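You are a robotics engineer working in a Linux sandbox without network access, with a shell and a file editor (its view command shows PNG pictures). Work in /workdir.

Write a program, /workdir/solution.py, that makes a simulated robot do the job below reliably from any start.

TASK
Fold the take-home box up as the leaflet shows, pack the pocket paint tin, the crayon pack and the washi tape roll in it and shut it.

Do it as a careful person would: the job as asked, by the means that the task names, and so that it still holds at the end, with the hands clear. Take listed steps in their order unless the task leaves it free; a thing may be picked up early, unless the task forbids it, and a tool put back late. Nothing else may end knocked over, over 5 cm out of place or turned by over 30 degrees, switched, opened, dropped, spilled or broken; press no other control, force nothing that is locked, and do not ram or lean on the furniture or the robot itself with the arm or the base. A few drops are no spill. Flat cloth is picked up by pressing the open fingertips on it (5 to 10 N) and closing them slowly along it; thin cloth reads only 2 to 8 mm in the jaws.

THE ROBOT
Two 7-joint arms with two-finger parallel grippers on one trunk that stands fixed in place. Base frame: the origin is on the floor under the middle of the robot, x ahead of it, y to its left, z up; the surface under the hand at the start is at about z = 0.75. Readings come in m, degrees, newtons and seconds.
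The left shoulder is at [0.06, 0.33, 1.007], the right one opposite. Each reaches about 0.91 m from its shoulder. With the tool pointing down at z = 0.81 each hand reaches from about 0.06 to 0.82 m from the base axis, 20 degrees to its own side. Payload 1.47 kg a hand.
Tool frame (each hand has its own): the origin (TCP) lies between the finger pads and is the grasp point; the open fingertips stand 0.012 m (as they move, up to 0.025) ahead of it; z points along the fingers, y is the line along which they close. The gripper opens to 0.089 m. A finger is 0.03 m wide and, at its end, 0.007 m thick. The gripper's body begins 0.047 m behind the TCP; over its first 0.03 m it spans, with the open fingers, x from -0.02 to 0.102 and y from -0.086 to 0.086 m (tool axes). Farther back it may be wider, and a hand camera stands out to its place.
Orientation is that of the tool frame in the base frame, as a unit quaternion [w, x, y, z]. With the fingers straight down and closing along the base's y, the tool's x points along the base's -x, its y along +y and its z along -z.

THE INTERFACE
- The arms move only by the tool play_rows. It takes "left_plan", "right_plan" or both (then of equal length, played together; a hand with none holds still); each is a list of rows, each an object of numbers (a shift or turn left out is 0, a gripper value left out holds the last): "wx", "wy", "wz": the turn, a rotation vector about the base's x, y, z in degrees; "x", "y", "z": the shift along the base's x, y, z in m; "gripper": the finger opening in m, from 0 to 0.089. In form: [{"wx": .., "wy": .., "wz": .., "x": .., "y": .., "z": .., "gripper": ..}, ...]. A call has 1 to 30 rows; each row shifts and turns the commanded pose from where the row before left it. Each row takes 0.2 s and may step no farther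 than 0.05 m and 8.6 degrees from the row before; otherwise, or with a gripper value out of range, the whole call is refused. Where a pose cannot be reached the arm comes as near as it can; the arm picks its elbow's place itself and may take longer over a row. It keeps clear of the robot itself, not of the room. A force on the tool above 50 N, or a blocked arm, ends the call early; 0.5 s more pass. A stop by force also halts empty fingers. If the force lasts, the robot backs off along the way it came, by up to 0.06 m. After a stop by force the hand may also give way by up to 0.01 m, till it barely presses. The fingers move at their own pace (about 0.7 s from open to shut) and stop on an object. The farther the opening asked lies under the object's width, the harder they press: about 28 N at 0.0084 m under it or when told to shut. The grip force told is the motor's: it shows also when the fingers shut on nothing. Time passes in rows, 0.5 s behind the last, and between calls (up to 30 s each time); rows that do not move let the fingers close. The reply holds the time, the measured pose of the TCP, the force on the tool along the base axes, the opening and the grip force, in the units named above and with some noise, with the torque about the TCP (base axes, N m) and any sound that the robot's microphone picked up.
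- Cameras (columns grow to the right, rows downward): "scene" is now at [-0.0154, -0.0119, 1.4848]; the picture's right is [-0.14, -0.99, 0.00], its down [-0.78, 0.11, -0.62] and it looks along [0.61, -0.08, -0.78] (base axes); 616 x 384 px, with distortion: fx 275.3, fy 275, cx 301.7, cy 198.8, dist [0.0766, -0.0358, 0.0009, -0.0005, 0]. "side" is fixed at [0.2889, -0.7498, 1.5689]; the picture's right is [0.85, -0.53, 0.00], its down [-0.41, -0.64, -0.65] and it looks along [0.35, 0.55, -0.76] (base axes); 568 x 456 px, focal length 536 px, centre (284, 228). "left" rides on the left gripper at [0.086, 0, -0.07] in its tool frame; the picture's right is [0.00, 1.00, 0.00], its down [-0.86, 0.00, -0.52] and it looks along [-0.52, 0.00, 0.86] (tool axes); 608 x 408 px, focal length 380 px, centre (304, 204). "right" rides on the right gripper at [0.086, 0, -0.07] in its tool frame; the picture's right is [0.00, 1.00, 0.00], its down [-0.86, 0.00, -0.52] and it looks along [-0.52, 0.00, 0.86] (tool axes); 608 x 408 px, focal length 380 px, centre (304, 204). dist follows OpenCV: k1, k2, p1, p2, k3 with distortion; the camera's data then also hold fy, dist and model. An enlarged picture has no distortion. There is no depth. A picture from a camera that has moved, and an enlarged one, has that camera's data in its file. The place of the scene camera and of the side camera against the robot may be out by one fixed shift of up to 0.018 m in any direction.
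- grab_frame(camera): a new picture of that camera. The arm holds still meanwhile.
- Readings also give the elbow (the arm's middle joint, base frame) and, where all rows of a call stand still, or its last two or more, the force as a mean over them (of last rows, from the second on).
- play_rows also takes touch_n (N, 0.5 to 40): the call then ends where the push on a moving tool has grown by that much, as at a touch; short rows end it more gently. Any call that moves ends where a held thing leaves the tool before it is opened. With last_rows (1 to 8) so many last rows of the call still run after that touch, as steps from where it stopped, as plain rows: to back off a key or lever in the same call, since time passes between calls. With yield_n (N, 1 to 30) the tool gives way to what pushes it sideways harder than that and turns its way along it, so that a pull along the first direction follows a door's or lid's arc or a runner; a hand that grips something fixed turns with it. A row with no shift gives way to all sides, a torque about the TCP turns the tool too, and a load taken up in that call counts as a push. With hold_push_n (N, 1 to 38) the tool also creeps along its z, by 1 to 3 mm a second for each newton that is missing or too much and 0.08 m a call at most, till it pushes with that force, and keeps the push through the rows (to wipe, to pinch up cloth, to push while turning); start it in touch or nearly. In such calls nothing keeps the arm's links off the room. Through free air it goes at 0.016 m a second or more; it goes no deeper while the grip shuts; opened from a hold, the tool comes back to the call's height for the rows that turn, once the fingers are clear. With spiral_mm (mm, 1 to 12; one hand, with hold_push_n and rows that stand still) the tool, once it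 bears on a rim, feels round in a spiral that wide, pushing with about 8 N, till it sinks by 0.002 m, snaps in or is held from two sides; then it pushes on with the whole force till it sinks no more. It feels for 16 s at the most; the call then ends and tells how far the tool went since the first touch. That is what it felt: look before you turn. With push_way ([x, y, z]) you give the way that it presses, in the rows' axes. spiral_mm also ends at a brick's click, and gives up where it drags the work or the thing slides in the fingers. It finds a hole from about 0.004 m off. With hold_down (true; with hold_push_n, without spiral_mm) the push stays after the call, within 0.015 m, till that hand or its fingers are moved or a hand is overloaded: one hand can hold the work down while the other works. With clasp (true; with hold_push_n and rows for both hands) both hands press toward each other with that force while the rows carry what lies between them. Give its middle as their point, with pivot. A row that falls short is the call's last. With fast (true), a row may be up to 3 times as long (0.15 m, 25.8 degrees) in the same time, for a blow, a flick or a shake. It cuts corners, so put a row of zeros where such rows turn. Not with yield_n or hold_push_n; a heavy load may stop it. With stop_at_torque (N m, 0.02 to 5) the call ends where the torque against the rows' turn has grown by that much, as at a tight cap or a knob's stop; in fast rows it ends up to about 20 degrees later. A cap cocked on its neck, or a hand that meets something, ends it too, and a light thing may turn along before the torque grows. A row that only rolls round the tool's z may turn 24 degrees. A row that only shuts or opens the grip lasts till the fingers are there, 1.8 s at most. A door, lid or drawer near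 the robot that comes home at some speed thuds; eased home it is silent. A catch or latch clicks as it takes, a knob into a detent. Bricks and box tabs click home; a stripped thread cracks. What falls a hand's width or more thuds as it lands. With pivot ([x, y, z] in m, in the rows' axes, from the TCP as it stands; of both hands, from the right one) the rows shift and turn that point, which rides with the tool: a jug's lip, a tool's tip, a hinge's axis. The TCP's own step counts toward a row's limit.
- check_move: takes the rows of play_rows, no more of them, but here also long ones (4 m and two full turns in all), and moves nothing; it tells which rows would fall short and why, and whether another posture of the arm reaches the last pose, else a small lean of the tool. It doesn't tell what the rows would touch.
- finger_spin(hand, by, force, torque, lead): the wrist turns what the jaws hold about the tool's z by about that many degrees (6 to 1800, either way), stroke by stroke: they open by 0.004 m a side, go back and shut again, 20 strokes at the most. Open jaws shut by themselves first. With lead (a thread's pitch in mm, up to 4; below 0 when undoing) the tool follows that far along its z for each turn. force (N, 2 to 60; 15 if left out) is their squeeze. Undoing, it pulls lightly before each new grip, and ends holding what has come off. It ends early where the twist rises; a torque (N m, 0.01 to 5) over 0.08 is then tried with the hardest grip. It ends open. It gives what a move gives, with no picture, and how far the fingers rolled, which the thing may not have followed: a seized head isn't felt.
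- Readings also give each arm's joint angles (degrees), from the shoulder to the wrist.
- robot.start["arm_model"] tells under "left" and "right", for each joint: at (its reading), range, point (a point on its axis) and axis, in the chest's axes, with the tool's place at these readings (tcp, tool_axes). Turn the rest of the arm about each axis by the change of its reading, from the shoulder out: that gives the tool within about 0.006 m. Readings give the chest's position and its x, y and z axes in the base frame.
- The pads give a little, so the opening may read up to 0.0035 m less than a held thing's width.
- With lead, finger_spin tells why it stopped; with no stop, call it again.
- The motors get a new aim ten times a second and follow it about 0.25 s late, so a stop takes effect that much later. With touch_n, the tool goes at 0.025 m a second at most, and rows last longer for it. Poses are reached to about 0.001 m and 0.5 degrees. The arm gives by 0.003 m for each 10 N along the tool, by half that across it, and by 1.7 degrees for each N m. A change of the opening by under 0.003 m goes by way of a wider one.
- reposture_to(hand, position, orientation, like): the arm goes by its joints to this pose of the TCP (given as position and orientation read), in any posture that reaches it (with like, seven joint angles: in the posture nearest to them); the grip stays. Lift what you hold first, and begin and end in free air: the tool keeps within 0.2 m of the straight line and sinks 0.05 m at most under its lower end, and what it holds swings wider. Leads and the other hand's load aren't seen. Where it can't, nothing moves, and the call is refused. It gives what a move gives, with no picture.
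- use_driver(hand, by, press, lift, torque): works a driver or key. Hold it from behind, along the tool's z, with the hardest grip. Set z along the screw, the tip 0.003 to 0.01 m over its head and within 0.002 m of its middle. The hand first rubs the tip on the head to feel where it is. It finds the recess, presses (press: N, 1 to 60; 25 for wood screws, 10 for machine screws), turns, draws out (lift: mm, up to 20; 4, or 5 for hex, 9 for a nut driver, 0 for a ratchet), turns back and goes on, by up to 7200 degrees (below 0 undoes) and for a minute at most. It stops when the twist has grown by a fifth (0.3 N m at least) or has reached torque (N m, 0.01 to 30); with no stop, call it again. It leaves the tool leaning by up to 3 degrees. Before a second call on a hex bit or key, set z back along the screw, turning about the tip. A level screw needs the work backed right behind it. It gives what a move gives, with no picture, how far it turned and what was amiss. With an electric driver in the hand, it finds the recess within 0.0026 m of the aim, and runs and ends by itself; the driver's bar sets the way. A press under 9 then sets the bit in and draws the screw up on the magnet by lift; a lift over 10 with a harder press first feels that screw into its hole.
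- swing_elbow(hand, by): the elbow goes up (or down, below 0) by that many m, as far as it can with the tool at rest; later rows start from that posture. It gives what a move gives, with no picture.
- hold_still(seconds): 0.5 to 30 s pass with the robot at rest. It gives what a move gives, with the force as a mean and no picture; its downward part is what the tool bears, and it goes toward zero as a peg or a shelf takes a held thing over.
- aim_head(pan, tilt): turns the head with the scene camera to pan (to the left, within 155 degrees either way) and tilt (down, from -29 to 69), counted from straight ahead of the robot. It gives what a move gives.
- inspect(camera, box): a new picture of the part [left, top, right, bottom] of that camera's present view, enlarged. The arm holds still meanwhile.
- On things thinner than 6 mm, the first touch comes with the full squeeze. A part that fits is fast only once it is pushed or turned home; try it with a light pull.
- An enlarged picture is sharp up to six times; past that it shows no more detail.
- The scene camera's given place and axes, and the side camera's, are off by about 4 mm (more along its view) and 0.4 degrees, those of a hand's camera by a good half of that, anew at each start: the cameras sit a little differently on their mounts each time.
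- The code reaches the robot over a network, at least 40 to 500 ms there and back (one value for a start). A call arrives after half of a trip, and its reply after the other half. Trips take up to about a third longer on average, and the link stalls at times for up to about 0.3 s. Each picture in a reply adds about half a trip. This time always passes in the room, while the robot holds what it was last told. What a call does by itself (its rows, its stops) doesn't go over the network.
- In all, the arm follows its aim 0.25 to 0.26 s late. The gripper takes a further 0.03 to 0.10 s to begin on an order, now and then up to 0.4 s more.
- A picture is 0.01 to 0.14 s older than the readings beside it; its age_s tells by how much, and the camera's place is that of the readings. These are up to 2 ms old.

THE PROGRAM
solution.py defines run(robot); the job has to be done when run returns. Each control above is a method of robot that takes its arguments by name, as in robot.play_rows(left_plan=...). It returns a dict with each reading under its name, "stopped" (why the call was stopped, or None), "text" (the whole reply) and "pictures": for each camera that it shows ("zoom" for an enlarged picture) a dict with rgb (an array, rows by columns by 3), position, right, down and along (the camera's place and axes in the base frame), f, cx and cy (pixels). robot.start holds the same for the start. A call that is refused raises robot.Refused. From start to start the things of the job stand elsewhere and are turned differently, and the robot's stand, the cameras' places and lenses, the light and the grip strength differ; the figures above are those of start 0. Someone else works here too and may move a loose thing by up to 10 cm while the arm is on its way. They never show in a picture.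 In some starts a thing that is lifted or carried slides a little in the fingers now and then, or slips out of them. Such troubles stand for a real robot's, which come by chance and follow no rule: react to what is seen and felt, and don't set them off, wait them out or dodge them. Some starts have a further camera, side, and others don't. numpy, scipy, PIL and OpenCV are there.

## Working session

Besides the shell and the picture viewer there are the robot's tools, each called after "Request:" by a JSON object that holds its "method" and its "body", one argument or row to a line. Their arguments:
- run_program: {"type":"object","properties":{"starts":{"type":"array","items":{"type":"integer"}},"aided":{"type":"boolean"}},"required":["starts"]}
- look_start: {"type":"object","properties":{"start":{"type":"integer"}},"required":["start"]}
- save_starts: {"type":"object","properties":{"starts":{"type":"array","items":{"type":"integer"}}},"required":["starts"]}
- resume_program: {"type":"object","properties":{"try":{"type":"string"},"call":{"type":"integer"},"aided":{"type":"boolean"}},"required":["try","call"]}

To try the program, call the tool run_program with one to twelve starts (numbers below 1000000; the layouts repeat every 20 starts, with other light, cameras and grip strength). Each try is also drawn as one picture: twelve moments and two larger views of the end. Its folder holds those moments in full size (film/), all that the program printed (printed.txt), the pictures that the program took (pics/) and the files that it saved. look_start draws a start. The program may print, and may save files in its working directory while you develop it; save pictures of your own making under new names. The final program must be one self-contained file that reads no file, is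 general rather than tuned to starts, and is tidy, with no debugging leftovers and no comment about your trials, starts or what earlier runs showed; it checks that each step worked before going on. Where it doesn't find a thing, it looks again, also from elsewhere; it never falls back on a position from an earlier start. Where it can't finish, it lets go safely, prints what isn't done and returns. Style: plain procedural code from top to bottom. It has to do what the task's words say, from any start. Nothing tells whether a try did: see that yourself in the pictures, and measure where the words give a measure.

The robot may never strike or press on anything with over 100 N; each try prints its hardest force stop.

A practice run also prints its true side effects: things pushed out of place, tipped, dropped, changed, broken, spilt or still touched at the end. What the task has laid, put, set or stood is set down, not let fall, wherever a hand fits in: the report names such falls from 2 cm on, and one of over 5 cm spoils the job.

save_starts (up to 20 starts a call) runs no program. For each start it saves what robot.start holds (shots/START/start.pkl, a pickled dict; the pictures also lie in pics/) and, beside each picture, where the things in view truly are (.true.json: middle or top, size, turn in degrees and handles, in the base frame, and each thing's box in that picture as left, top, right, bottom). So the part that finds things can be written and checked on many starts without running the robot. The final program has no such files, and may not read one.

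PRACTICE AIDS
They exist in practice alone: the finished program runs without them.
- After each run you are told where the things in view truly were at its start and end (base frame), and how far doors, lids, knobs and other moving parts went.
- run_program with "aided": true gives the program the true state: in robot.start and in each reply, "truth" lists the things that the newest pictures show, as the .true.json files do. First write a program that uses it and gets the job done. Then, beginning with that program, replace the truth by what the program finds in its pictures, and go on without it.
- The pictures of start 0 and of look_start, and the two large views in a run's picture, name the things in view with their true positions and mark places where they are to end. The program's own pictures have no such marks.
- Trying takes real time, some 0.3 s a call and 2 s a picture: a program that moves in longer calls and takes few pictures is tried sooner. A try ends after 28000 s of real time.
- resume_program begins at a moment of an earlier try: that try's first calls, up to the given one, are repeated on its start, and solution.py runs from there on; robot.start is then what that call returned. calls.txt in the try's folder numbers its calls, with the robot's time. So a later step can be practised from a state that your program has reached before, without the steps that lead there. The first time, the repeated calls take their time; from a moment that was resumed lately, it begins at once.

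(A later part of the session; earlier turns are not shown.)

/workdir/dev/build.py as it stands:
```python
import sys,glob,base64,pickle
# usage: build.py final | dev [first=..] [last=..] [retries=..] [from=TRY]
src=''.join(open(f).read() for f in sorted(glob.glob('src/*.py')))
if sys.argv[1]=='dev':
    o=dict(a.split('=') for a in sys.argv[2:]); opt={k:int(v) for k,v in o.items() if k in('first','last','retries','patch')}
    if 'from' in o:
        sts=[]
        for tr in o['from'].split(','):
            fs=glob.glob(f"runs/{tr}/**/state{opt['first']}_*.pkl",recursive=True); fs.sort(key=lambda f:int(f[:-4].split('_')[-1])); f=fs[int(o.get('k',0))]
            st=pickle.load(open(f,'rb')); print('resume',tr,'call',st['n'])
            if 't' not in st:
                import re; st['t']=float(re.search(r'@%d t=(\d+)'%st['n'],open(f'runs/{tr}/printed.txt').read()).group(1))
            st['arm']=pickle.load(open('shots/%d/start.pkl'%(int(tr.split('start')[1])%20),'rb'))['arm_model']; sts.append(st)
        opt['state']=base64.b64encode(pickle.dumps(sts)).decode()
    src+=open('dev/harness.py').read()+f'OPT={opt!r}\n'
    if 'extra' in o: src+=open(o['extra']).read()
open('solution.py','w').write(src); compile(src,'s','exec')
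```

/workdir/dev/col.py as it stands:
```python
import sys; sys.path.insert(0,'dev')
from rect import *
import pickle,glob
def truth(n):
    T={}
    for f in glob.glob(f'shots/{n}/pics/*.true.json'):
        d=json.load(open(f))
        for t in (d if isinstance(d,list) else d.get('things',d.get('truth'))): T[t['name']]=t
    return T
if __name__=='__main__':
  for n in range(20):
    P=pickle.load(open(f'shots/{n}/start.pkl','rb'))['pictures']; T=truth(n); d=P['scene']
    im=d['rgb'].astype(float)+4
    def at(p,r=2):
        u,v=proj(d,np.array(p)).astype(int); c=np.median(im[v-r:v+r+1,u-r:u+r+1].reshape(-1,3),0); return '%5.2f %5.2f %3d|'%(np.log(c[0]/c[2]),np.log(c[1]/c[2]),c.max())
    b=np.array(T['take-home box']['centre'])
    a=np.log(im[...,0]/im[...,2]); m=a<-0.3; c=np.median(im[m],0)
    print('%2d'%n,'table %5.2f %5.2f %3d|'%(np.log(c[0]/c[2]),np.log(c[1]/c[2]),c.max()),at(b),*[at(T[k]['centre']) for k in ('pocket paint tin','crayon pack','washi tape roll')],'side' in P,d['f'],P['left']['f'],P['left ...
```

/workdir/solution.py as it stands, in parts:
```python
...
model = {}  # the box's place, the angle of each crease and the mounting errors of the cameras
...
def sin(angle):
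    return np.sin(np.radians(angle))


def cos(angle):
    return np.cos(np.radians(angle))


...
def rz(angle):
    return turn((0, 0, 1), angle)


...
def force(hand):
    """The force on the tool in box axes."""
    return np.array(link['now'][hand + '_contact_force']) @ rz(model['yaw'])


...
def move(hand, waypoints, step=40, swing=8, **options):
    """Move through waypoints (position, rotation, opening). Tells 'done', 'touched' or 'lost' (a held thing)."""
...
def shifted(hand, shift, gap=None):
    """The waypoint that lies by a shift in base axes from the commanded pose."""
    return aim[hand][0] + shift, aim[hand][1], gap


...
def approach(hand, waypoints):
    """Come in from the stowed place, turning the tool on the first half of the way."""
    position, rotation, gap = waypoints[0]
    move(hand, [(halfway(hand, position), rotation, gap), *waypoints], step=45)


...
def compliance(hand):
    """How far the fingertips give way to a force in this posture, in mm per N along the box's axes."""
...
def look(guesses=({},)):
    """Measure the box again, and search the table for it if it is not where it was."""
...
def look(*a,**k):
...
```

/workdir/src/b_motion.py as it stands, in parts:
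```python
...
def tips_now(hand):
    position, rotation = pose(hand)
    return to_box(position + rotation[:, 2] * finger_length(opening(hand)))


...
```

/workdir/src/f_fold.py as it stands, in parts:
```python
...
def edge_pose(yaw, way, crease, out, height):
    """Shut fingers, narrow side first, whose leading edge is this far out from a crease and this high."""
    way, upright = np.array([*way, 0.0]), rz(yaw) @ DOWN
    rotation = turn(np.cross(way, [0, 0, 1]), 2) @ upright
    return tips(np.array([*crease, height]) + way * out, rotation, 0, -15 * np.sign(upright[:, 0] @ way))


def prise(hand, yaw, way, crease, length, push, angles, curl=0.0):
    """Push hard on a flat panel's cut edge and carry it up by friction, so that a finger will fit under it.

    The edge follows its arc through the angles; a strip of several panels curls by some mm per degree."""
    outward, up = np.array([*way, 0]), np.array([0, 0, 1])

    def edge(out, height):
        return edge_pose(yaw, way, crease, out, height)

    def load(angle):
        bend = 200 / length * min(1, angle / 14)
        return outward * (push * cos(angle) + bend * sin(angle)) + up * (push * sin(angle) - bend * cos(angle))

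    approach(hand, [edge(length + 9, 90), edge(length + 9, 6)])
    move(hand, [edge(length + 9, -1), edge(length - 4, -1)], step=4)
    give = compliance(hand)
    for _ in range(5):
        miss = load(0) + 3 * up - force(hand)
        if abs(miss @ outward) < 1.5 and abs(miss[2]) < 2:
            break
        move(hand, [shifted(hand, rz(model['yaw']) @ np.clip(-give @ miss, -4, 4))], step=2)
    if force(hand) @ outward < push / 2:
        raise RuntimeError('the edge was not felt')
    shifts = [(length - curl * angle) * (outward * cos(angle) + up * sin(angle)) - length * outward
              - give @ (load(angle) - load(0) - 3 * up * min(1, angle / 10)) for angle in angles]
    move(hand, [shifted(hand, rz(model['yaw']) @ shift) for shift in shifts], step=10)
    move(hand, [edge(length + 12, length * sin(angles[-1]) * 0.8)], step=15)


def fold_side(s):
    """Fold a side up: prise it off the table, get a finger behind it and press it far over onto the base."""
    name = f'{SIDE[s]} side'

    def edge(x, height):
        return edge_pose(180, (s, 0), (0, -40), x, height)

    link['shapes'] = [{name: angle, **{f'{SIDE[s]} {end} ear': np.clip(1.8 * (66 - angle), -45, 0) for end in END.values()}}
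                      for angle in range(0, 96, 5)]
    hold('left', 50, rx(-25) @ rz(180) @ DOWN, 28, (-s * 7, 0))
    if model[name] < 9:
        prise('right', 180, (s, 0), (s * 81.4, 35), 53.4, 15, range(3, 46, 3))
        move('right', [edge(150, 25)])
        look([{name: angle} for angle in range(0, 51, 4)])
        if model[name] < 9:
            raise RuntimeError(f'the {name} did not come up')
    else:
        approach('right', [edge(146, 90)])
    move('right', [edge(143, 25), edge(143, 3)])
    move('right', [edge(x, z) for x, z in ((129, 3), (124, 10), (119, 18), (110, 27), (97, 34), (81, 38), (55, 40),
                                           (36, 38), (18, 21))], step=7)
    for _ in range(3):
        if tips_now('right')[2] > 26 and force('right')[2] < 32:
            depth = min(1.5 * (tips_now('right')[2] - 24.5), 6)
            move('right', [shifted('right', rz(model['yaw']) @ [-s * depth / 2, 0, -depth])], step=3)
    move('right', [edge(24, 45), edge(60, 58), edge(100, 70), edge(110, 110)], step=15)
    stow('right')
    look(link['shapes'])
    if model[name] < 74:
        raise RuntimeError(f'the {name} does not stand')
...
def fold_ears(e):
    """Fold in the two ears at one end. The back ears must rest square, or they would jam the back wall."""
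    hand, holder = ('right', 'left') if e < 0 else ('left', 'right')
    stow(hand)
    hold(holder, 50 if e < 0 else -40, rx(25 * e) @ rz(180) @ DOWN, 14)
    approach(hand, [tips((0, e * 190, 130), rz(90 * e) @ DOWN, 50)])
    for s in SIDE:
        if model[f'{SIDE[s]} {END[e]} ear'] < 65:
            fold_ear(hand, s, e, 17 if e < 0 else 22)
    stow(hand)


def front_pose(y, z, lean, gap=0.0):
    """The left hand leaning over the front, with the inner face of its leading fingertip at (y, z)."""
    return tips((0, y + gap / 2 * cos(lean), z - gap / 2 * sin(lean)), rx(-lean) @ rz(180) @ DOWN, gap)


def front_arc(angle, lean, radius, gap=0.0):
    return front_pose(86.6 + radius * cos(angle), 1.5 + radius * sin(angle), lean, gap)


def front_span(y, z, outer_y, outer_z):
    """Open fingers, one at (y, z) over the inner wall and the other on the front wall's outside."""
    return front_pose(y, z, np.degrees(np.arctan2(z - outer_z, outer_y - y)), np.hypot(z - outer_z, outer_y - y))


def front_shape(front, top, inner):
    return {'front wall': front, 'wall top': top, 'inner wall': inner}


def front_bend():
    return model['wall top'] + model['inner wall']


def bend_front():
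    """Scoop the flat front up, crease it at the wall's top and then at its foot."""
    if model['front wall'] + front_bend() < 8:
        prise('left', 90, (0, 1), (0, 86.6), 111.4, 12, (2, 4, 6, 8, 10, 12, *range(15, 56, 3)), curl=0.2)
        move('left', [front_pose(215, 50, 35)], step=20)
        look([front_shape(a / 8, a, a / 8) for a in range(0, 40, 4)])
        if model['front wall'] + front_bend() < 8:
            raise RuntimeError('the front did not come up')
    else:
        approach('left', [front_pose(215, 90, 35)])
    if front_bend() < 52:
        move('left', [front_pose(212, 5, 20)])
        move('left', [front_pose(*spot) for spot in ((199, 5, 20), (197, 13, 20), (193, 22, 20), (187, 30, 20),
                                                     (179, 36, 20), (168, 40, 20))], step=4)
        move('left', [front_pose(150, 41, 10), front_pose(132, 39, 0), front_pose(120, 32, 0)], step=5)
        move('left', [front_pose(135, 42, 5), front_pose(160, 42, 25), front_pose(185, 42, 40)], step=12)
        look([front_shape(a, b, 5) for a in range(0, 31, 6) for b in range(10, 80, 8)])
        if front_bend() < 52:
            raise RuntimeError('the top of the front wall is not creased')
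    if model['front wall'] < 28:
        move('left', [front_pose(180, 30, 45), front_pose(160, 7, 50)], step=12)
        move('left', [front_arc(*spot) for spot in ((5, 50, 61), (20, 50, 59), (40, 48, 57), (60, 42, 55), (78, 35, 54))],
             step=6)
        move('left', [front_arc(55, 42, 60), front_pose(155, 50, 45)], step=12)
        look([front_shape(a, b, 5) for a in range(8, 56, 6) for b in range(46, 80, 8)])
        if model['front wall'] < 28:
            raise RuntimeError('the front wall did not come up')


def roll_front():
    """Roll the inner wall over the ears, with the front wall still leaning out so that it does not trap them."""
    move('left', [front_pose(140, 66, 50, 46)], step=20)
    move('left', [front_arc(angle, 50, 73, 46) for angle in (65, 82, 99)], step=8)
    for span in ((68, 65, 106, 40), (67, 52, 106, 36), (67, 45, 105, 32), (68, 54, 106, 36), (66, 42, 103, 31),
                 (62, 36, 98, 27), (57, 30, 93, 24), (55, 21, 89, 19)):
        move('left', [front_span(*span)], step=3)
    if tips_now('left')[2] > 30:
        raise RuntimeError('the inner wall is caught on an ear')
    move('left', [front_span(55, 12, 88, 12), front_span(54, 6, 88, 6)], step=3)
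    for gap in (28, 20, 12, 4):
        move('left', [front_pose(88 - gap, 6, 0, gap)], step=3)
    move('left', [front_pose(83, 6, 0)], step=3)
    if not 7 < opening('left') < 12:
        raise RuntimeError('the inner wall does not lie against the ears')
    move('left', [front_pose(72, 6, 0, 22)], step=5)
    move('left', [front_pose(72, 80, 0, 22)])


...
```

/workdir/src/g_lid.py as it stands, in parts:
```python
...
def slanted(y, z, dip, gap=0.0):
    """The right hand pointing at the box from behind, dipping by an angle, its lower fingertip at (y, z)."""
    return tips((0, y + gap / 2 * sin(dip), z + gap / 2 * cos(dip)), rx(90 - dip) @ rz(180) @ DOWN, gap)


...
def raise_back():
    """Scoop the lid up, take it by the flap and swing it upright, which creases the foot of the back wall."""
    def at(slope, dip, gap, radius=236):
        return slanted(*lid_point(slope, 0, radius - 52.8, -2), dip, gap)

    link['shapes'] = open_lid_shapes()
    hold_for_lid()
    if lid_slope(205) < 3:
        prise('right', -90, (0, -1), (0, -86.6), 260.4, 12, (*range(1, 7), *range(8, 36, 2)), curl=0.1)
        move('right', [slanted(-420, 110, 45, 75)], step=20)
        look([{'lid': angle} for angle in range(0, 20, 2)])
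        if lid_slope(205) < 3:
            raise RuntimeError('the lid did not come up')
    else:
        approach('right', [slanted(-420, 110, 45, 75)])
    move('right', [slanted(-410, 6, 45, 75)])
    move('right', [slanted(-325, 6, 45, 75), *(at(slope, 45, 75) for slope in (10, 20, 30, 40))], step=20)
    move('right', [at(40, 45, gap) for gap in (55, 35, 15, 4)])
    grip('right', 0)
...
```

```bash
cd /workdir; python - <<'E'
import re
s=open('src/f_fold.py').read()
a=s.index('def prise('); b=s.index('def fold_side(')
s=s[:a]+'''def prise(hand, yaw, way, crease, length, push, angles, curl=0.0):
    """Push hard on a flat panel's edge, from just outside it, and carry it up by friction.

    The edge follows its arc through the angles; a strip of several panels curls by some mm per degree."""
    outward, up = np.array([*way, 0]), np.array([0, 0, 1])

    def load(angle):
        bend = 200 / length * min(1, angle / 14)
        return outward * (push * cos(angle) + bend * sin(angle)) + up * (push * sin(angle) - bend * cos(angle))

    move(hand, [edge_pose(yaw, way, crease, length + 9, 6)])
    move(hand, [edge_pose(yaw, way, crease, length + out, -1) for out in (9, -4)], step=4)
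    give = compliance(hand)
    for _ in range(5):
        miss = load(0) + 3 * up - force(hand)
        if abs(miss @ outward) < 1.5 and abs(miss[2]) < 2:
            break
        move(hand, [shifted(hand, rz(model['yaw']) @ np.clip(-give @ miss, -4, 4))], step=2)
    if force(hand) @ outward < push / 2:
        raise RuntimeError('the edge was not felt')
    shifts = [(length - curl * angle) * (outward * cos(angle) + up * sin(angle)) - length * outward
              - give @ (load(angle) - load(0) - 3 * up * min(1, angle / 10)) for angle in angles]
    move(hand, [shifted(hand, rz(model['yaw']) @ shift) for shift in shifts], step=10)


'''+s[b:]
s=s.replace('''    if model[name] < 9:
        prise('right', 180, (s, 0), (s * 81.4, 35), 53.4, 15, range(3, 46, 3))
        move('right', [edge(150, 25)])
''','''    approach('right', [edge(146, 90)])
    if model[name] < 9:
        prise('right', 180, (s, 0), (s * 81.4, -40), 53.4, 15, range(3, 46, 3))
        move('right', [edge(147, 30), edge(150, 25)], step=15)
''').replace('''            raise RuntimeError(f'the {name} did not come up')
    else:
        approach('right', [edge(146, 90)])
    move('right', [edge(143, 25)''','''            raise RuntimeError(f'the {name} did not come up')
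    move('right', [edge(143, 25)''')
a=s.index('def bend_front('); b=s.index('def roll_front(')
s=s[:a]+'''def bend_front():
    """Scoop the flat front up, crease it at the wall's top and then at its foot."""
    def edge(y, height):
        return edge_pose(90, (0, 1), (0, 0), y, height)

    approach('left', [edge(208, 90)])
    if model['front wall'] + front_bend() < 8:
        prise('left', 90, (0, 1), (0, 86.6), 111.4, 12, (2, 4, 6, 8, 10, 12, *range(15, 56, 3)), curl=0.2)
        move('left', [edge(210, 73)], step=15)
        look([front_shape(a / 8, a, a / 8) for a in range(0, 40, 4)])
        if model['front wall'] + front_bend() < 8:
            raise RuntimeError('the front did not come up')
    if front_bend() < 52:
        move('left', [edge(207, 25), edge(207, 3)])
        move('left', [edge(*spot) for spot in ((193, 3), (191, 13), (187, 23), (181, 31), (173, 37), (162, 41))], step=4)
        move('left', [edge(144, 42), edge(126, 39), edge(114, 32)], step=5)
        move('left', [edge(129, 42), edge(155, 42), edge(185, 42)], step=12)
        look([front_shape(a, b, 5) for a in range(0, 31, 6) for b in range(10, 80, 8)])
        if front_bend() < 52:
            raise RuntimeError('the top of the front wall is not creased')
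    if model['front wall'] < 28:
        move('left', [edge(185, 30), edge(175, 6)])
        if model['front wall'] < 9:
            prise('left', 90, (0, 1), (0, 86.6), 55, 13, range(3, 40, 3))
        else:
            move('left', [edge(*spot) for spot in ((134, 3), (129, 10), (124, 18))], step=7)
        move('left', [edge(115, 31), edge(98, 36)], step=7)
        move('left', [edge(125, 36), edge(160, 45)], step=12)
        look([front_shape(a, b, 5) for a in range(8, 56, 6) for b in range(46, 80, 8)])
        if model['front wall'] < 28:
            raise RuntimeError('the front wall did not come up')
    move('left', [edge(175, 70)])


'''+s[b:]
s=s.replace("    move('left', [front_pose(140, 66, 50, 46)], step=20)","    move('left', [front_pose(170, 75, 50, 46), front_pose(140, 66, 50, 46)], step=20)")
open('src/f_fold.py','w').write(s)
s=open('src/g_lid.py').read()
s=s.replace('''        prise('right', -90, (0, -1), (0, -86.6), 260.4, 12, (*range(1, 7), *range(8, 36, 2)), curl=0.1)
        move('right', [slanted(-420, 110, 45, 75)], step=20)
''','''        approach('right', [edge_pose(-90, (0, -1), (0, 0), 356, 90)])
        prise('right', -90, (0, -1), (0, -86.6), 260.4, 12, (*range(1, 7), *range(8, 36, 2)), curl=0.1)
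        move('right', [edge_pose(-90, (0, -1), (0, 0), 359, 116), slanted(-420, 110, 45, 75)], step=15)
''')
open('src/g_lid.py','w').write(s)
E
grep -n "81.4, 35\|(0, -40)" src/*.py; git -C /workdir log 2>/dev/null | head -3; grep -n "prise('right', 180" runs/064_start2/solution.py runs/062_start2/solution.py;  grep -n "prise('right'" runs/062_start2/solution.py
```

```text
src/f_fold.py:40:        return edge_pose(180, (s, 0), (0, -40), x, height)
runs/064_start2/solution.py:855:        prise('right', 180, (s, 0), (s * 81.4, 35), 53.4, 15, range(3, 46, 3))
runs/062_start2/solution.py:855:        prise('right', 180, (s, 0), (s * 81.4, 35), 53.4, 15, range(3, 46, 3))
855:        prise('right', 180, (s, 0), (s * 81.4, 35), 53.4, 15, range(3, 46, 3))
1062:        prise('right', -90, (0, -1), (0, -86.6), 260.4, 12, (*range(1, 7), *range(8, 36, 2)), curl=0.1)
```

```bash
cd /workdir; python - <<'E'
s=open('src/f_fold.py').read()
s=s.replace('''    def edge(x, height):
        return edge_pose(180, (s, 0), (0, -40), x, height)
''','''    def edge(x, height, y=-40):
        return edge_pose(180, (s, 0), (0, y), x, height)
''')
s=s.replace('''    approach('right', [edge(146, 90)])
    if model[name] < 9:
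        prise('right', 180, (s, 0), (s * 81.4, -40), 53.4, 15, range(3, 46, 3))
        move('right', [edge(147, 30), edge(150, 25)], step=15)
''','''    approach('right', [edge(146, 90, 35)])
    if model[name] < 9:
        prise('right', 180, (s, 0), (s * 81.4, 35), 53.4, 15, range(3, 46, 3))
        move('right', [edge(147, 30, 35), edge(150, 25)], step=15)
''')
open('src/f_fold.py','w').write(s)
E
python dev/build.py dev first=5 last=7 retries=0 from=062_start2; cat runs/064_start2/printed.txt | head -40
```

```text
resume 062_start2 call 140
#5 fold the back ears @141 t=218
  L144 (521,-48,-5.3) e(-0.2,-0.3,-0.1) sF=85/84 sN=81/82 efF=-34/-34 efN=-34/-33 ebF=-35/-34 ebN=-32/-33
  L151 (521,-48,-5.3) e(-0.0,-0.4,-0.2) ebN=86/86
  L157 (521,-48,-5.3) e(-0.1,-0.4,-0.1) ebF=87/86
#6 fold the front ears @161 t=256
  L167 (520,-47,-5.2) e(0.2,-0.1,-0.3)
  L173 (521,-47,-5.2) e(-0.2,-0.4,-0.0)
  L180 (521,-47,-5.2) e(-0.3,-0.3,-0.1) efN=87/86
  L186 (521,-47,-5.2) e(-0.1,-0.4,-0.1) efF=83/84
#7 fold and lock the front wall @190 t=306
  L193 (521,-47,-5.2) e(-0.5,-0.7,-0.2)
  L201 (521,-47,-5.1) e(-0.6,-0.4,-0.1) B=7/10
  L206 (521,-47,-5.1) e(-0.5,-0.7,-0.1) A=2/1 B=54/59 C=9/4
  L210 (520,-47,-5.0) e(-0.6,-0.7,0.0) B=51/58
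Could not fold and lock the front wall: the front wall did not come up.
  L221 (519,-47,-4.8) e(-1.6,-0.8,0.4) A=5 B=44 C=15 sN=83
#7 fold and lock the front wall @221 t=362
dev stop
```

```bash
cd /workdir; head -3 runs/064_start2/calls.txt | cut -c1-200; sed -n '138,143p;188,192p' runs/064_start2/calls.txt | cut -c1-150; python dev/build.py dev first=7 last=7 retries=0 from=064_start2
```

```text
1 1.0 s play_rows
2 6.0 s play_rows
3 7.3 s play_rows
138 217.1 s play_rows
139 217.9 s reposture_to
140 218.0 s inspect
141 218.1 s grab_frame
142 219.8 s play_rows
143 221.3 s play_rows
188 304.0 s play_rows
189 305.2 s play_rows
190 306.2 s reposture_to
191 307.8 s play_rows
192 309.3 s play_rows
resume 064_start2 call 190
```

Request:
{"method": "resume_program", "body": {
  "try": "064_start2",
  "call": 190,
  "aided": true
}}

```text
start 2: the program ran to its end; ended at 394 s after 57 calls; force stops 0; side effects: kit box is still touched; picture: runs/065_start2/film.png
truly, at the start (base frame, m): take-home box middle [0.533, -0.229, 0.751], turned -164.0 degrees; pocket paint tin middle [0.55, 0.133, 0.759], turned -97.0 degrees; take-home box inside top [0.533, -0.231, 0.753], turned -164.0 degrees; crayon pack middle [0.7, -0.055, 0.759], turned -79.0 degrees; washi tape roll middle [0.468, 0.024, 0.759], turned -5.0 degrees; take-home box inner wall middle [0.485, -0.063, 0.751], turned to -0.0 degrees (shut 90.0, open 0.0); take-home box right side middle [0.429, -0.259, 0.751], turned to -0.0 degrees (shut 90.0, open 0.0); take-home box right front ear middle [0.398, -0.151, 0.751], turned to -0.0 degrees (shut 90.0, open 0.0); take-home box wall top middle [0.493, -0.092, 0.751], turned to -0.0 degrees (shut 90.0, open 0.0); take-home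 box front wall middle [0.502, -0.121, 0.751], turned to -0.0 degrees (shut 90.0, open 0.0); take-home box right back ear middle [0.46, -0.367, 0.751], turned to 0.0 degrees (shut 90.0, open 0.0); take-home box left front ear middle [0.606, -0.091, 0.751], turned to -0.0 degrees (shut 90.0, open 0.0); take-home box back wall middle [0.564, -0.338, 0.751], turned to -0.0 degrees (shut 90.0, open 0.0); take-home box left side middle [0.637, -0.2, 0.751], turned to -0.0 degrees (shut 90.0, open 0.0); take-home box right lid wing middle [0.501, -0.472, 0.751], turned to 0.0 degrees (shut 90.0, open 0.0); take-home box left back ear middle [0.668, -0.308, 0.751], turned to 0.0 degrees (shut 90.0, open 0.0)
truly, at the end (base frame, m): take-home box middle [0.522, -0.046, 0.751], turned 175.0 degrees; pocket paint tin middle [0.577, 0.264, 0.759], turned -97.0 degrees; take-home box inside top [0.521, -0.047, 0.753], turned 175.0 degrees; crayon pack middle [0.697, 0.197, 0.759], turned -79.0 degrees; washi tape roll middle [0.455, 0.227, 0.759], turned -4.0 degrees; take-home box left back ear middle [0.566, -0.135, 0.778], turned to 86.1 degrees (shut 90.0, open 0.0); take-home box right back ear middle [0.462, -0.126, 0.778], turned to 85.4 degrees (shut 90.0, open 0.0); take-home box back wall middle [0.511, -0.159, 0.752], turned to 0.2 degrees (shut 90.0, open 0.0); take-home box left side middle [0.603, -0.053, 0.778], turned to 89.5 degrees (shut 90.0, open 0.0); take-home box right side middle [0.44, -0.038, 0.778], turned to 89.5 degrees (shut 90.0, open 0.0); take-home box inner wall middle [0.529, 0.034, 0.778], turned to 87.4 degrees (shut 90.0, open 0.0); take-home box wall top middle [0.529, 0.037, 0.804], turned to 91.9 degrees (shut 90.0, open 0.0); take-home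 box front wall middle [0.529, 0.041, 0.778], turned to 89.5 degrees (shut 90.0, open 0.0); take-home box left front ear middle [0.581, 0.033, 0.778], turned to 89.6 degrees (shut 90.0, open 0.0); take-home box right front ear middle [0.477, 0.042, 0.778], turned to 89.6 degrees (shut 90.0, open 0.0); take-home box lid middle [0.502, -0.266, 0.752], turned to -0.2 degrees (shut 90.0, open 0.0)
truly, parts that move: take-home box inner wall turns from 90 (shut) to 0 (open) degrees: -0 at the start, -0.4 to 107.5 on the way, 87.4 at the end; take-home box right side turns from 90 (shut) to 0 (open) degrees: -0 at the start, -0 to 92 on the way, 89.5 at the end; take-home box right front ear turns from 90 (shut) to 0 (open) degrees: -0 at the start, -33.3 to 159 on the way, 89.6 at the end; take-home box wall top turns from 90 (shut) to 0 (open) degrees: -0 at the start, -0.1 to 124.1 on the way, 91.9 at the end; take-home box front wall turns from 90 (shut) to 0 (open) degrees: -0 at the start, -0 to 90.5 on the way, 89.5 at the end; take-home box right back ear turns from 90 (shut) to 0 (open) degrees: 0 at the start, -33.3 to 163.1 on the way, 85.4 at the end; take-home box left front ear turns from 90 (shut) to 0 (open) degrees: -0 at the start, -34.6 to 160.7 on the way, 89.6 at the end; take-home box back wall turns from 90 (shut) to 0 (open) degrees: -0 at the start, -0 to 0.2 on the way, 0.2 at the end
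#7 fold and lock the front wall @191 t=306
  L194 (521,-47,-5.2) e(-0.5,-0.7,-0.2) sF=86/85 sN=82/83 efF=83/84 efN=87/86 ebF=86/86 ebN=86/86
  L202 (521,-47,-5.1) e(-0.6,-0.5,-0.0) B=9/11
  L207 (521,-47,-5.1) e(-0.1,-0.6,-0.1) B=60/62 C=6/3
  L215 (520,-47,-4.9) e(-1.1,-0.5,0.1) A=40/36 B=50/62 !B=50/62 C=10/2 !C=10/2 sF=83/83
  L247 (521,-47,-5.2) e(-0.2,-0.8,-0.1) A=89/90 B=90/92 C=90/87 sF=90/90 sN=88/90 efF=90/90 efN=90/90
The box is folded, packed and shut.
```

```bash
cd /workdir; dev/tr 065_start2 196 243
```

```text
196 bend_front.prise:825 L[0.6 222.7 7.7] F[0 -1 -0] g0.0/20 R[3.5 -40.3 3.5] F[-1 -2 24] g0.3/21
197 bend_front.prise:826 L[0.8 212.9 0.7] F[-2 4 3] g0.0/21 R[3.5 -40.3 3.5] F[-2 -3 24] g0.3/22
198 bend_front.prise:832 L[0.8 212.7 0.8] F[-2 9 3] g0.0/20 R[3.5 -40.3 3.5] F[-2 -2 25] g0.3/21
199 bend_front.prise:832 L[0.7 212.7 0.9] F[1 12 3] g0.0/20 R[3.5 -40.5 3.5] F[-1 -3 24] g0.3/20
200 bend_front.prise:837 L[-3 154.2 78.7] F[-0 -0 0] g0.0/20 R[3.5 -40.8 3.5] F[-1 -4 24] g0.3/21 B=11
201 fold_front.bend_front:957 L[1.3 225.8 74.4] F[1 0 0] g0.0/20 R[3.5 -40.8 3.5] F[-1 -3 25] g0.3/21
203 fold_front.bend_front:962 L[1.2 220.9 3.5] F[0 -0 0] g0.0/20 R[3.6 -40.4 3.5] F[-2 -4 25] g0.3/21
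204 fold_front.bend_front:963 L[0.4 180 42.6] F[1 3 2] g0.0/20 R[3.6 -40.4 3.5] F[-1 -4 24] g0.3/21 A=3 B=52 C=13
205 fold_front.bend_front:964 L[1.1 129.9 31.7] F[-1 2 1] g0.0/20 R[3.6 -40.4 3.5] F[-1 -4 25] g0.3/21 A=6 B=124 C=11
206 fold_front.bend_front:965 L[1.7 200 42.8] F[0 0 0] g0.0/19 R[3.6 -40.4 3.5] F[-2 -3 25] g0.3/21 A=1 B=62 C=3
208 fold_front.bend_front:970 L[1.8 189.9 5.1] F[0 1 -0] g0.0/20 R[3.2 -40.3 3.5] F[-1 -3 24] g0.3/21
209 bend_front.prise:825 L[3.5 166.4 7 ] F[-0 -0 1] g0.0/20 R[3.2 -40.2 3.5] F[-1 -4 25] g0.3/22 B=77
210 bend_front.prise:826 L[2.3 157.3 0.7] F[-2 8 7] g0.0/20 R[3.2 -40.2 3.5] F[-1 -3 23] g0.3/21 B=87 C=4
211 bend_front.prise:832 L[2.5 157.1 1 ] F[-2 13 4] g0.0/20 R[3.2 -40.2 3.5] F[-1 -4 24] g0.3/20 B=90
212 bend_front.prise:837 L[2.4 143 35 ] F[1 7 3] g0.0/20 R[3.2 -40.3 3.5] F[-1 -5 24] g0.3/21 A=41 B=70
213 fold_front.bend_front:975 L[1.5 115.3 35.7] F[1 2 -0] g0.0/20 R[3.2 -40.2 3.5] F[0 -3 24] g0.3/21 A=78 B=62 C=2 sF=83 efF=88
214 fold_front.bend_front:976 L[0.7 177.5 45.3] F[-0 -1 -1] g0.0/20 R[3.2 -40.2 3.5] F[0 -4 25] g0.3/21 A=36 efF=84
216 fold_front.bend_front:980 L[-0.5 190.2 70.9] F[-0 -1 -1] g0.0/20 R[4 -40.3 3.5] F[-1 -3 23] g0.3/21
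217 fold_front.roll_front:985 L[-0.5 157 47.9] F[1 0 -0] g46.5/0 R[4.1 -40.2 3.5] F[-0 -4 24] g0.3/22
218 fold_front.roll_front:986 L[2.4 91.8 55.3] F[-0 1 1] g46.9/1 R[4.1 -40.1 3.5] F[-1 -3 24] g0.3/21 A=62 B=81
219 fold_front.roll_front:989 L[2.4 87.6 53.3] F[1 1 4] g45.6/1 R[4.1 -40.1 3.5] F[-1 -3 24] g0.3/21 A=67 B=88 C=6 efF=89 efN=89
220 fold_front.roll_front:989 L[3.1 85.3 53.1] F[2 0 1] g51.2/4 R[4.1 -40.1 3.5] F[-1 -2 24] g0.3/21  row 3 (left hand): the held thing left the tool; A=64 B=94 sF=86 sN=85
221 fold_front.roll_front:989 L[2.5 88.2 49.8] F[-0 2 2] g44.9/0 R[4.1 -40.1 3.5] F[-1 -3 23] g0.3/21  row 1 (left hand): the held thing left the tool; A=67 B=98 sF=89 sN=89 efN=92
222 fold_front.roll_front:989 L[2.5 85.5 48.9] F[0 0 6] g42.9/2 R[4.1 -40.1 3.5] F[1 -2 23] g0.3/21 C=9 efF=91 efN=94
223 fold_front.roll_front:989 L[2.3 84.7 48 ] F[-2 4 15] g41.7/9 R[4.1 -40.1 3.5] F[1 -1 23] g0.3/21 A=69 B=90 C=20
224 fold_front.roll_front:989 L[0.3 85.2 47.3] F[-0 0 4] g41.4/3 R[4.1 -40.1 3.5] F[-1 -3 24] g0.3/21 B=94 C=13
225 fold_front.roll_front:989 L[0.3 84 47.6] F[-7 5 18] g40.6/9 R[4.1 -40 3.5] F[1 -1 23] g0.3/21 B=83 C=29 efF=93 efN=96
226 fold_front.roll_front:989 L[0.7 79 44.9] F[-9 6 22] g39.3/9 R[4.2 -40.1 3.5] F[2 -2 23] g0.3/21 A=77 B=73 C=43 sN=92 efN=102
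227 fold_front.roll_front:989 L[0.7 74.8 43.5] F[-14 9 29] g41.0/14 R[4.2 -40.1 3.5] F[1 -3 23] g0.3/21 A=81 B=49 C=70 sF=87 efF=89 efN=103
228 fold_front.roll_front:989 L[-1.8 72.3 23.4] F[1 -1 -1] g34.1/1 R[4.2 -40.1 3.4] F[-0 -3 24] g0.3/21  row 3 (left hand): the held thing left the tool; A=88 B=81 C=61 sN=88 efN=89
229 fold_front.roll_front:989 L[1.1 74 20.2] F[-1 -1 1] g34.1/1 R[4.2 -40.1 3.5] F[0 -2 24] g0.3/21 C=65 sF=88
230 fold_front.roll_front:992 L[1.3 72.5 6.5] F[0 -0 2] g34.1/1 R[4.2 -40.1 3.5] F[1 -1 24] g0.3/21 B=86
231 fold_front.roll_front:994 L[1 74.9 5.9] F[-2 -2 -0] g28.2/1 R[4.2 -39.9 3.5] F[-1 -2 24] g0.3/21 B=90 C=69
232 fold_front.roll_front:994 L[1.6 78.2 6.1] F[2 -4 -1] g21.5/5 R[4.2 -39.9 3.5] F[-0 -2 24] g0.3/21 B=83 C=83
233 fold_front.roll_front:994 L[1.2 81.4 6.8] F[-0 -3 0] g15.4/14 R[4.2 -39.7 3.5] F[1 -1 23] g0.3/21 B=72 C=101
234 fold_front.roll_front:994 L[1.1 84.7 6.8] F[-1 -5 2] g9.0/23 R[4.2 -39.6 3.3] F[1 -0 23] g0.3/21 A=90 C=108
235 fold_front.roll_front:995 L[1.2 84.8 6.8] F[-2 -1 -0] g9.0/23 R[4.2 -39.6 3.3] F[2 -0 22] g0.3/21
236 fold_front.roll_front:998 L[1.7 84.4 6.9] F[0 1 -0] g22.4/0 R[4.2 -39.6 3.3] F[0 -2 23] g0.3/21heard: click, click B=81 C=98
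237 fold_front.roll_front:999 L[3.7 83.8 82.9] F[-0 1 0] g22.4/0 R[4.2 -39.6 3.3] F[1 -1 23] g0.3/20
238 fold_front:1014 L[2.1 82.5 65.4] F[0 0 -1] g0.0/19 R[4.2 -39.5 3.3] F[-0 -3 24] g0.3/20
239 fold_front:1015 L[0.9 83.1 57 ] F[-0 0 1] g0.0/19 R[4.2 -39.5 3.3] F[1 -2 24] g0.3/21  row 1 (left hand): the force on the tool changed 
240 fold_front.press:241 L[1.5 81.1 55.6] F[-10 3 23] g0.0/20 R[4.2 -39.6 3.3] F[0 -2 24] g0.3/21 B=89 C=90 efF=91
241 fold_front.press:241 L[2 80.8 55.3] F[-14 5 30] g0.0/20 R[4.3 -39.5 3.3] F[1 -2 24] g0.3/22 B=92 C=88
```

```bash
cd /workdir; python - <<'E'
s=open('src/f_fold.py').read()
a=s.index('def roll_front('); b=s.index("    if tips_now('left')[2] > 30:")
s=s[:a]+'''def roll_front():
    """Stand the front wall up with one finger and roll the inner wall down over the ears with the other."""
    move('left', [front_pose(170, 75, 50, 46), front_pose(140, 66, 50, 46)], step=20)
    move('left', [front_arc(65, 50, 73, 46), front_arc(82, 52, 76, 46), front_span(72, 78, 100, 40)], step=8)
    for span in ((61, 73, 88.5, 35), (58, 65, 88.5, 33), (56, 55, 88.5, 30), (55, 48, 88.5, 28), (55, 40, 88.5, 26),
                 (55, 30, 88.5, 22), (55, 21, 88.5, 18)):
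        move('left', [front_span(*span)], step=3)
'''+s[b:]
s=s.replace("17 if e < 0 else 22","17 if e < 0 else 32")
open('src/f_fold.py','w').write(s)
E
python dev/build.py dev first=6 last=7 retries=0 from=064_start2
```

```text
resume 064_start2 call 161
```

Request:
{"method": "resume_program", "body": {
  "try": "064_start2",
  "call": 161,
  "aided": true
}}

```text
start 2: the program ran to its end; ended at 393 s after 85 calls; force stops 0; side effects: kit box is still touched; picture: runs/066_start2/film.png
truly, at the start (base frame, m): take-home box middle [0.533, -0.229, 0.751], turned -164.0 degrees; pocket paint tin middle [0.55, 0.133, 0.759], turned -97.0 degrees; take-home box inside top [0.533, -0.231, 0.753], turned -164.0 degrees; crayon pack middle [0.7, -0.055, 0.759], turned -79.0 degrees; washi tape roll middle [0.468, 0.024, 0.759], turned -5.0 degrees; take-home box inner wall middle [0.485, -0.063, 0.751], turned to -0.0 degrees (shut 90.0, open 0.0); take-home box right side middle [0.429, -0.259, 0.751], turned to -0.0 degrees (shut 90.0, open 0.0); take-home box right front ear middle [0.398, -0.151, 0.751], turned to -0.0 degrees (shut 90.0, open 0.0); take-home box wall top middle [0.493, -0.092, 0.751], turned to -0.0 degrees (shut 90.0, open 0.0); take-home box front wall middle [0.502, -0.121, 0.751], turned to -0.0 degrees (shut 90.0, open 0.0); take-home box right back ear middle [0.46, -0.367, 0.751], turned to 0.0 degrees (shut 90.0, open 0.0); take-home box left front ear middle [0.606, -0.091, 0.751], turned to -0.0 degrees (shut 90.0, open 0.0); take-home box back wall middle [0.564, -0.338, 0.751], turned to -0.0 degrees (shut 90.0, open 0.0); take-home box left side middle [0.637, -0.2, 0.751], turned to -0.0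 degrees (shut 90.0, open 0.0); take-home box right lid wing middle [0.501, -0.472, 0.751], turned to 0.0 degrees (shut 90.0, open 0.0); take-home box left back ear middle [0.668, -0.308, 0.751], turned to 0.0 degrees (shut 90.0, open 0.0)
truly, at the end (base frame, m): take-home box middle [0.523, -0.046, 0.751], turned 175.0 degrees; pocket paint tin middle [0.577, 0.264, 0.759], turned -97.0 degrees; take-home box inside top [0.523, -0.047, 0.753], turned 175.0 degrees; crayon pack middle [0.697, 0.197, 0.759], turned -79.0 degrees; washi tape roll middle [0.455, 0.227, 0.759], turned -4.0 degrees; take-home box left back ear middle [0.568, -0.135, 0.778], turned to 86.1 degrees (shut 90.0, open 0.0); take-home box right back ear middle [0.463, -0.126, 0.778], turned to 85.4 degrees (shut 90.0, open 0.0); take-home box back wall middle [0.513, -0.159, 0.752], turned to 0.2 degrees (shut 90.0, open 0.0); take-home box left side middle [0.605, -0.053, 0.778], turned to 89.6 degrees (shut 90.0, open 0.0); take-home box right side middle [0.442, -0.038, 0.778], turned to 89.6 degrees (shut 90.0, open 0.0); take-home box inner wall middle [0.53, 0.034, 0.778], turned to 85.9 degrees (shut 90.0, open 0.0); take-home box wall top middle [0.531, 0.037, 0.804], turned to 93.3 degrees (shut 90.0, open 0.0); take-home box front wall middle [0.531, 0.041, 0.778], turned to 89.5 degrees (shut 90.0, open 0.0); take-home box left front ear middle [0.583, 0.033, 0.778], turned to 89.6 degrees (shut 90.0, open 0.0); take-home box right front ear middle [0.479, 0.042, 0.778], turned to 89.6 degrees (shut 90.0, open 0.0); take-home box lid middle [0.504, -0.266, 0.752], turned to -0.2 degrees (shut 90.0, open 0.0)
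truly, parts that move: take-home box inner wall turns from 90 (shut) to 0 (open) degrees: -0 at the start, -0.9 to 109.1 on the way, 85.9 at the end; take-home box right side turns from 90 (shut) to 0 (open) degrees: -0 at the start, -0 to 90.1 on the way, 89.6 at the end; take-home box right front ear turns from 90 (shut) to 0 (open) degrees: -0 at the start, -33.3 to 149 on the way, 89.6 at the end; take-home box wall top turns from 90 (shut) to 0 (open) degrees: -0 at the start, -0.1 to 123.4 on the way, 93.3 at the end; take-home box front wall turns from 90 (shut) to 0 (open) degrees: -0 at the start, -0 to 90.5 on the way, 89.5 at the end; take-home box right back ear turns from 90 (shut) to 0 (open) degrees: 0 at the start, -33.3 to 163.1 on the way, 85.4 at the end; take-home box left front ear turns from 90 (shut) to 0 (open) degrees: -0 at the start, -34.6 to 147.5 on the way, 89.6 at the end; take-home box back wall turns from 90 (shut) to 0 (open) degrees: -0 at the start, -0 to 0.2 on the way, 0.2 at the end
#6 fold the front ears @162 t=256
  L168 (520,-47,-5.2) e(0.2,-0.1,-0.3) sF=85 sN=81 efF=-34 efN=-33 ebF=87 ebN=86
  L173 (522,-47,-5.2) e(-0.1,-0.7,-0.1) sF=85/84 sN=81/82 efF=-34/-34 efN=-33/-33 ebF=87/86 ebN=86/86
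  L180 (522,-46,-5.4) e(0.0,-0.4,-0.1) efN=82/82
  L186 (522,-46,-5.2) e(-0.2,-0.4,-0.1) efF=79/79
#7 fold and lock the front wall @190 t=307
  L193 (522,-46,-5.2) e(-0.4,-0.4,-0.1)
  L200 (522,-46,-5.2) e(-0.2,-0.4,-0.1) B=7/10
  L205 (523,-46,-5.2) e(0.0,-0.6,-0.1) B=59/61 C=6/2
  L214 (522,-47,-5.1) e(-1.0,-0.5,0.2) A=40/37 B=50/62 !B=50/62 C=10/2 !C=10/2 sF=80/80
  L246 (523,-47,-5.2) e(-0.3,-0.8,-0.1) A=89/90 B=90/93 C=90/86 sF=91/90 sN=88/90 efF=90/90 efN=90/90
The box is folded, packed and shut.
```

```bash
cd /workdir; dev/tr 066_start2 210 241 | sed 's/R\[[^]]*\] F\[[^]]*\] g[0-9./]*//; s/fold_front\.//'
```

```text
210 bend_front.prise:832 L[0.5 156.6 0.8] F[-0 12 4] g0.0/20 
211 bend_front.prise:837 L[0.6 141.7 35 ] F[1 9 5] g0.0/20  A=42 B=70
212 bend_front:975 L[0.2 113.6 36.2] F[1 3 2] g0.0/20  A=79 B=62 sF=80 sN=80 efF=87 efN=87
213 bend_front:976 L[0.4 176.5 46 ] F[-1 -1 -0] g0.0/22  A=37 efF=79 efN=82
215 bend_front:980 L[-1.1 189.4 70.8] F[-1 0 0] g0.0/21 
216 roll_front:985 L[-0.4 155.8 48.7] F[-0 -1 -0] g45.6/0 
217 roll_front:986 L[1.3 87.6 59.2] F[-0 2 1] g47.1/1  A=71 B=69 sF=78 efF=84 efN=85
218 roll_front:989 L[1.4 77 54.7] F[-1 4 3] g47.1/1  A=85 B=61 efF=95 efN=94
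219 roll_front:989 L[0.2 73.6 50.5] F[-1 3 2] g44.6/4  A=88 B=68 C=4 sF=82 sN=82 efF=102 efN=101
220 roll_front:989 L[1.1 72.8 50 ] F[0 2 2] g44.6/1   row 2 (left hand): the held thing left the tool; B=72 C=3 sF=86 sN=85 efF=95 efN=96
221 roll_front:989 L[0.5 73.2 43.3] F[2 1 3] g39.6/1  B=86 C=6 sF=88 sN=88
222 roll_front:989 L[-1 71.9 38.1] F[1 1 2] g39.0/1  B=96 C=9 sF=90 sN=90 efF=91 efN=91
223 roll_front:989 L[-0.7 71.9 35.6] F[-1 -0 6] g36.4/2  C=18
224 roll_front:989 L[-0.4 71.3 33.2] F[1 -2 1] g38.3/2   row 3 (left hand): the held thing left the tool; C=24
225 roll_front:989 L[0.8 72.2 29.7] F[-0 -1 3] g38.3/1   row 1 (left hand): the held thing left the tool; C=30 efF=90 efN=90
226 roll_front:989 L[0.9 72 27.7] F[0 -0 6] g34.4/2  C=34
227 roll_front:989 L[0.4 72 23.8] F[-0 -1 1] g34.2/2   row 3 (left hand): the held thing left the tool; C=41
228 roll_front:989 L[0.8 72.2 22.2] F[-2 1 7] g34.3/2  C=43
229 roll_front:992 L[2.3 72.5 9 ] F[-0 3 5] g34.3/3  C=54
230 roll_front:994 L[2.4 75.6 8.1] F[1 3 2] g26.6/6  C=62
231 roll_front:994 L[2.4 77 8.2] F[2 -2 3] g24.2/15  B=90 C=73
232 roll_front:994 L[2.2 81.3 9 ] F[-0 0 2] g15.0/11  B=72 C=101 sF=88 sN=88
233 roll_front:994 L[2.2 84.1 8.9] F[1 -1 6] g9.3/24  A=90 C=109
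234 roll_front:995 L[2.2 84.2 8.8] F[1 2 4] g9.3/24 
235 roll_front:998 L[0.5 83.1 6.5] F[-1 -0 -0] g22.6/0 heard: click, click B=80 C=99
236 roll_front:999 L[-1.8 82.7 80 ] F[1 0 0] g22.6/0 
237 fold_front:1014 L[0.2 80.9 65.3] F[0 -0 1] g0.1/19 
238 fold_front:1015 L[0.8 81.2 57.3] F[-1 1 1] g0.1/19   row 1 (left hand): the force on the tool changed 
239 press:241 L[0.9 79.7 55.5] F[-11 5 22] g0.1/19  B=90 C=90
240 press:241 L[1.5 79.3 55 ] F[-13 5 31] g0.1/20  B=93 C=86
```

```bash
cd /workdir; grep -h ">>\|STOP\|Could\|Trying" runs/062_*/printed.txt | cut -c1-260; cat dev/o4.py; cat dev/off.py
```

```text
  STOP 67 stopped in row 5 (right hand): the force on the tool passed its limit at 50 N (the readings are from after the
Could not fold the near side: the right hand could not go on: stopped in row 5 (right hand): the force on the tool passed its limit at 50 N (the readings are from after the stop); the commanded pose is now the measured one.
  STOP 88 stopped in row 5 (right hand): the force on the tool passed its limit at 50 N (the readings are from after the
Could not fold the near side: the right hand could not go on: stopped in row 5 (right hand): the force on the tool passed its limit at 50 N (the readings are from after the stop); the commanded pose is now the measured one.
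  STOP 109 stopped in row 6 (right hand): the force on the tool passed its limit at 50 N (the readings are from after the
Could not fold the near side: the right hand could not go on: stopped in row 6 (right hand): the force on the tool passed its limit at 50 N (the readings are from after the stop); the commanded pose is now the measured one.
Could not fold and lock the front wall: the top of the front wall is not creased.
Could not fold and lock the front wall: the tabs are not in their slots.
  STOP 117 stopped in row 4 (left hand): the force on the tool passed its limit at 50 N (the readings are from after the 
Could not fold the back ears: the right hand could not go on: stopped in row 4 (left hand): the force on the tool passed its limit at 50 N (the readings are from after the stop); the commanded pose is now the measured one.
Trying again: the crayon pack is not where it was to go.
  STOP 147 stopped in row 2 (left hand): the force on the tool passed its limit at 50 N (the readings are from after the 
Could not fold the back ears: the right hand could not go on: stopped in row 2 (left hand): the force on the tool passed its limit at 50 N (the readings are from after the stop); the commanded pose is now the measured one.
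Could not fold and lock the front wall: the top of the front wall is not creased.
Could not fold and lock the front wall: the top of the front wall is not creased.
Could not fold and lock the front wall: the top of the front wall is not creased.
Could not fold the near side: the box does not look as it should.
Could not fold the near side: the box does not look as it should.
  >> 156 right hand out of reach, approached as far as the arm can: row 7 (row 7: joint 2, 4 at its end (1 is at the shoulder); short by 0.024 m and 0.0 degrees)
Could not fold the back ears: the right hand could not go on: out of reach.
  >> 175 right hand out of reach, approached as far as the arm can: row 7 (row 7: joint 2, 4 at its end (1 is at the shoulder); short by 0.026 m and 0.0 degrees)
Could not fold the back ears: the right hand could not go on: out of reach.
  >> 194 right hand out of reach, approached as far as the arm can: row 7 (row 7: joint 2, 4 at its end (1 is at the shoulder); short by 0.026 m and 0.0 degrees)
Could not fold the back ears: the right hand could not go on: out of reach.
Could not fold and lock the front wall: the inner wall does not lie against the ears.
  >> 294 right hand out of reach, approached as far as the arm can: row 11 (row 11: the arm would meet the robot's body; short by 0.005 m and 2.0 degrees)
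Could not fold the near wing: the right hand could not go on: out of reach.
exec(open('dev/off.py').read())
N={'paint tin':'pocket paint tin','crayon pack':'crayon pack','tape roll':'washi tape roll'}
ims=[]
for n in range(20):
    P=pickle.load(open(f'shots/{n}/start.pkl','rb'))['pictures']; reset(); T=truth(n)
    sh=sort_colours(P['scene'],'scene'); model.update(zip(('x','y','yaw'),truepose(T)))
    fit_model([sh],{('scene',i):15. if i<3 else .4 for i in range(6)},(8,6,4,3,3)); link['table']=find_table(sh)
    photo=lambda c: sh; locate=lambda k: np.array([*(1000*np.array(T[N[k]]['centre'][:2])),T[N[k]]['yaw']]); stow=lambda h:0
    moves=[]
    def transfer(name,places,goal,floor): moves.append((name,places[name],goal)); return goal
    t0=time.time()
    try: make_room()
    except RuntimeError as e: print(e)
    w=link['work']; print(n,box_pose().round(),w.round(),[m[0][:4] for m in moves],round(time.time()-t0,1))
    im=from_above(sh,sh['rgb']).copy()
    def poly(p,c): cv2.polylines(im,[np.round((np.array(p)[:,:2]-GRID[0,0])[:,::-1]/CELL).astype(np.int32)],True,c,1)
    for p in corners({**model,'x':w[0],'y':w[1],'yaw':w[2]})[::2]: poly(p,(255,0,0))
    for k,a,b in moves: poly(item_outline(k,b),(0,255,0)); poly([a,b],(255,255,255))
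    im=im[::-1,::-1][50:320,70:420].copy(); cv2.putText(im,str(n),(3,20),0,0.7,(255,0,0),2); ims.append(im)
Image.fromarray(np.vstack([np.hstack(ims[i*4:i*4+4]) for i in range(5)])).save('pics/m.png')
import sys,glob,json,pickle,time; sys.path.insert(0,'dev')
import numpy as np
from PIL import Image
np.set_printoptions(precision=2,suppress=True,linewidth=200)
for f in sorted(glob.glob('src/[a-y]_*.py')): exec(compile(open(f).read(),f,'exec'))
from col import truth
def loadpic(p,cam):
    d=json.load(open(p+'.json')); d['rgb']=np.array(Image.open(p+'.png').convert('RGB')); return sort_colours(d,cam)
def truepose(T):
    names={'base':'','front wall':' front wall','back wall':' back wall','far side':' left side','near side':' right side','lid':' lid','wall top':' wall top'}
    A=[];B=[]
    for k,v in names.items():
        t=T.get('take-home box'+v)
        if t:
            o=np.array(PANELS[k][3]); A.append((o.max(0)+o.min(0))/2); B.append(np.array(t['centre'][:2])*1000)
    A=np.array(A);B=np.array(B); a=A-A.mean(0); b=B-B.mean(0)
    y=np.degrees(np.arctan2((a[:,0]*b[:,1]-a[:,1]*b[:,0]).sum(),(a*b).sum()))
    return np.array([*(B.mean(0)-rz(y)[:2,:2]@A.mean(0)),y])
def draw(shot,span=4):
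    im=shot['rgb'].copy(); flat,n,found,good=match_rim(shot,span); px=rim_pixels(shot,model,flat)
    for p,g in zip(px,good):
        if 0<=p[0]<im.shape[1]-1 and 0<=p[1]<im.shape[0]-1: im[int(round(p[1])),int(round(p[0]))]=(0,255,0) if g else (255,0,0)
    return im
def reset():
    model.clear(); model.update({k:0.0 for k in PANELS},x=500.0,y=-100.0,yaw=0.0); model.update({(c,i):0.0 for c in ('scene','right') for i in range(6)})
```

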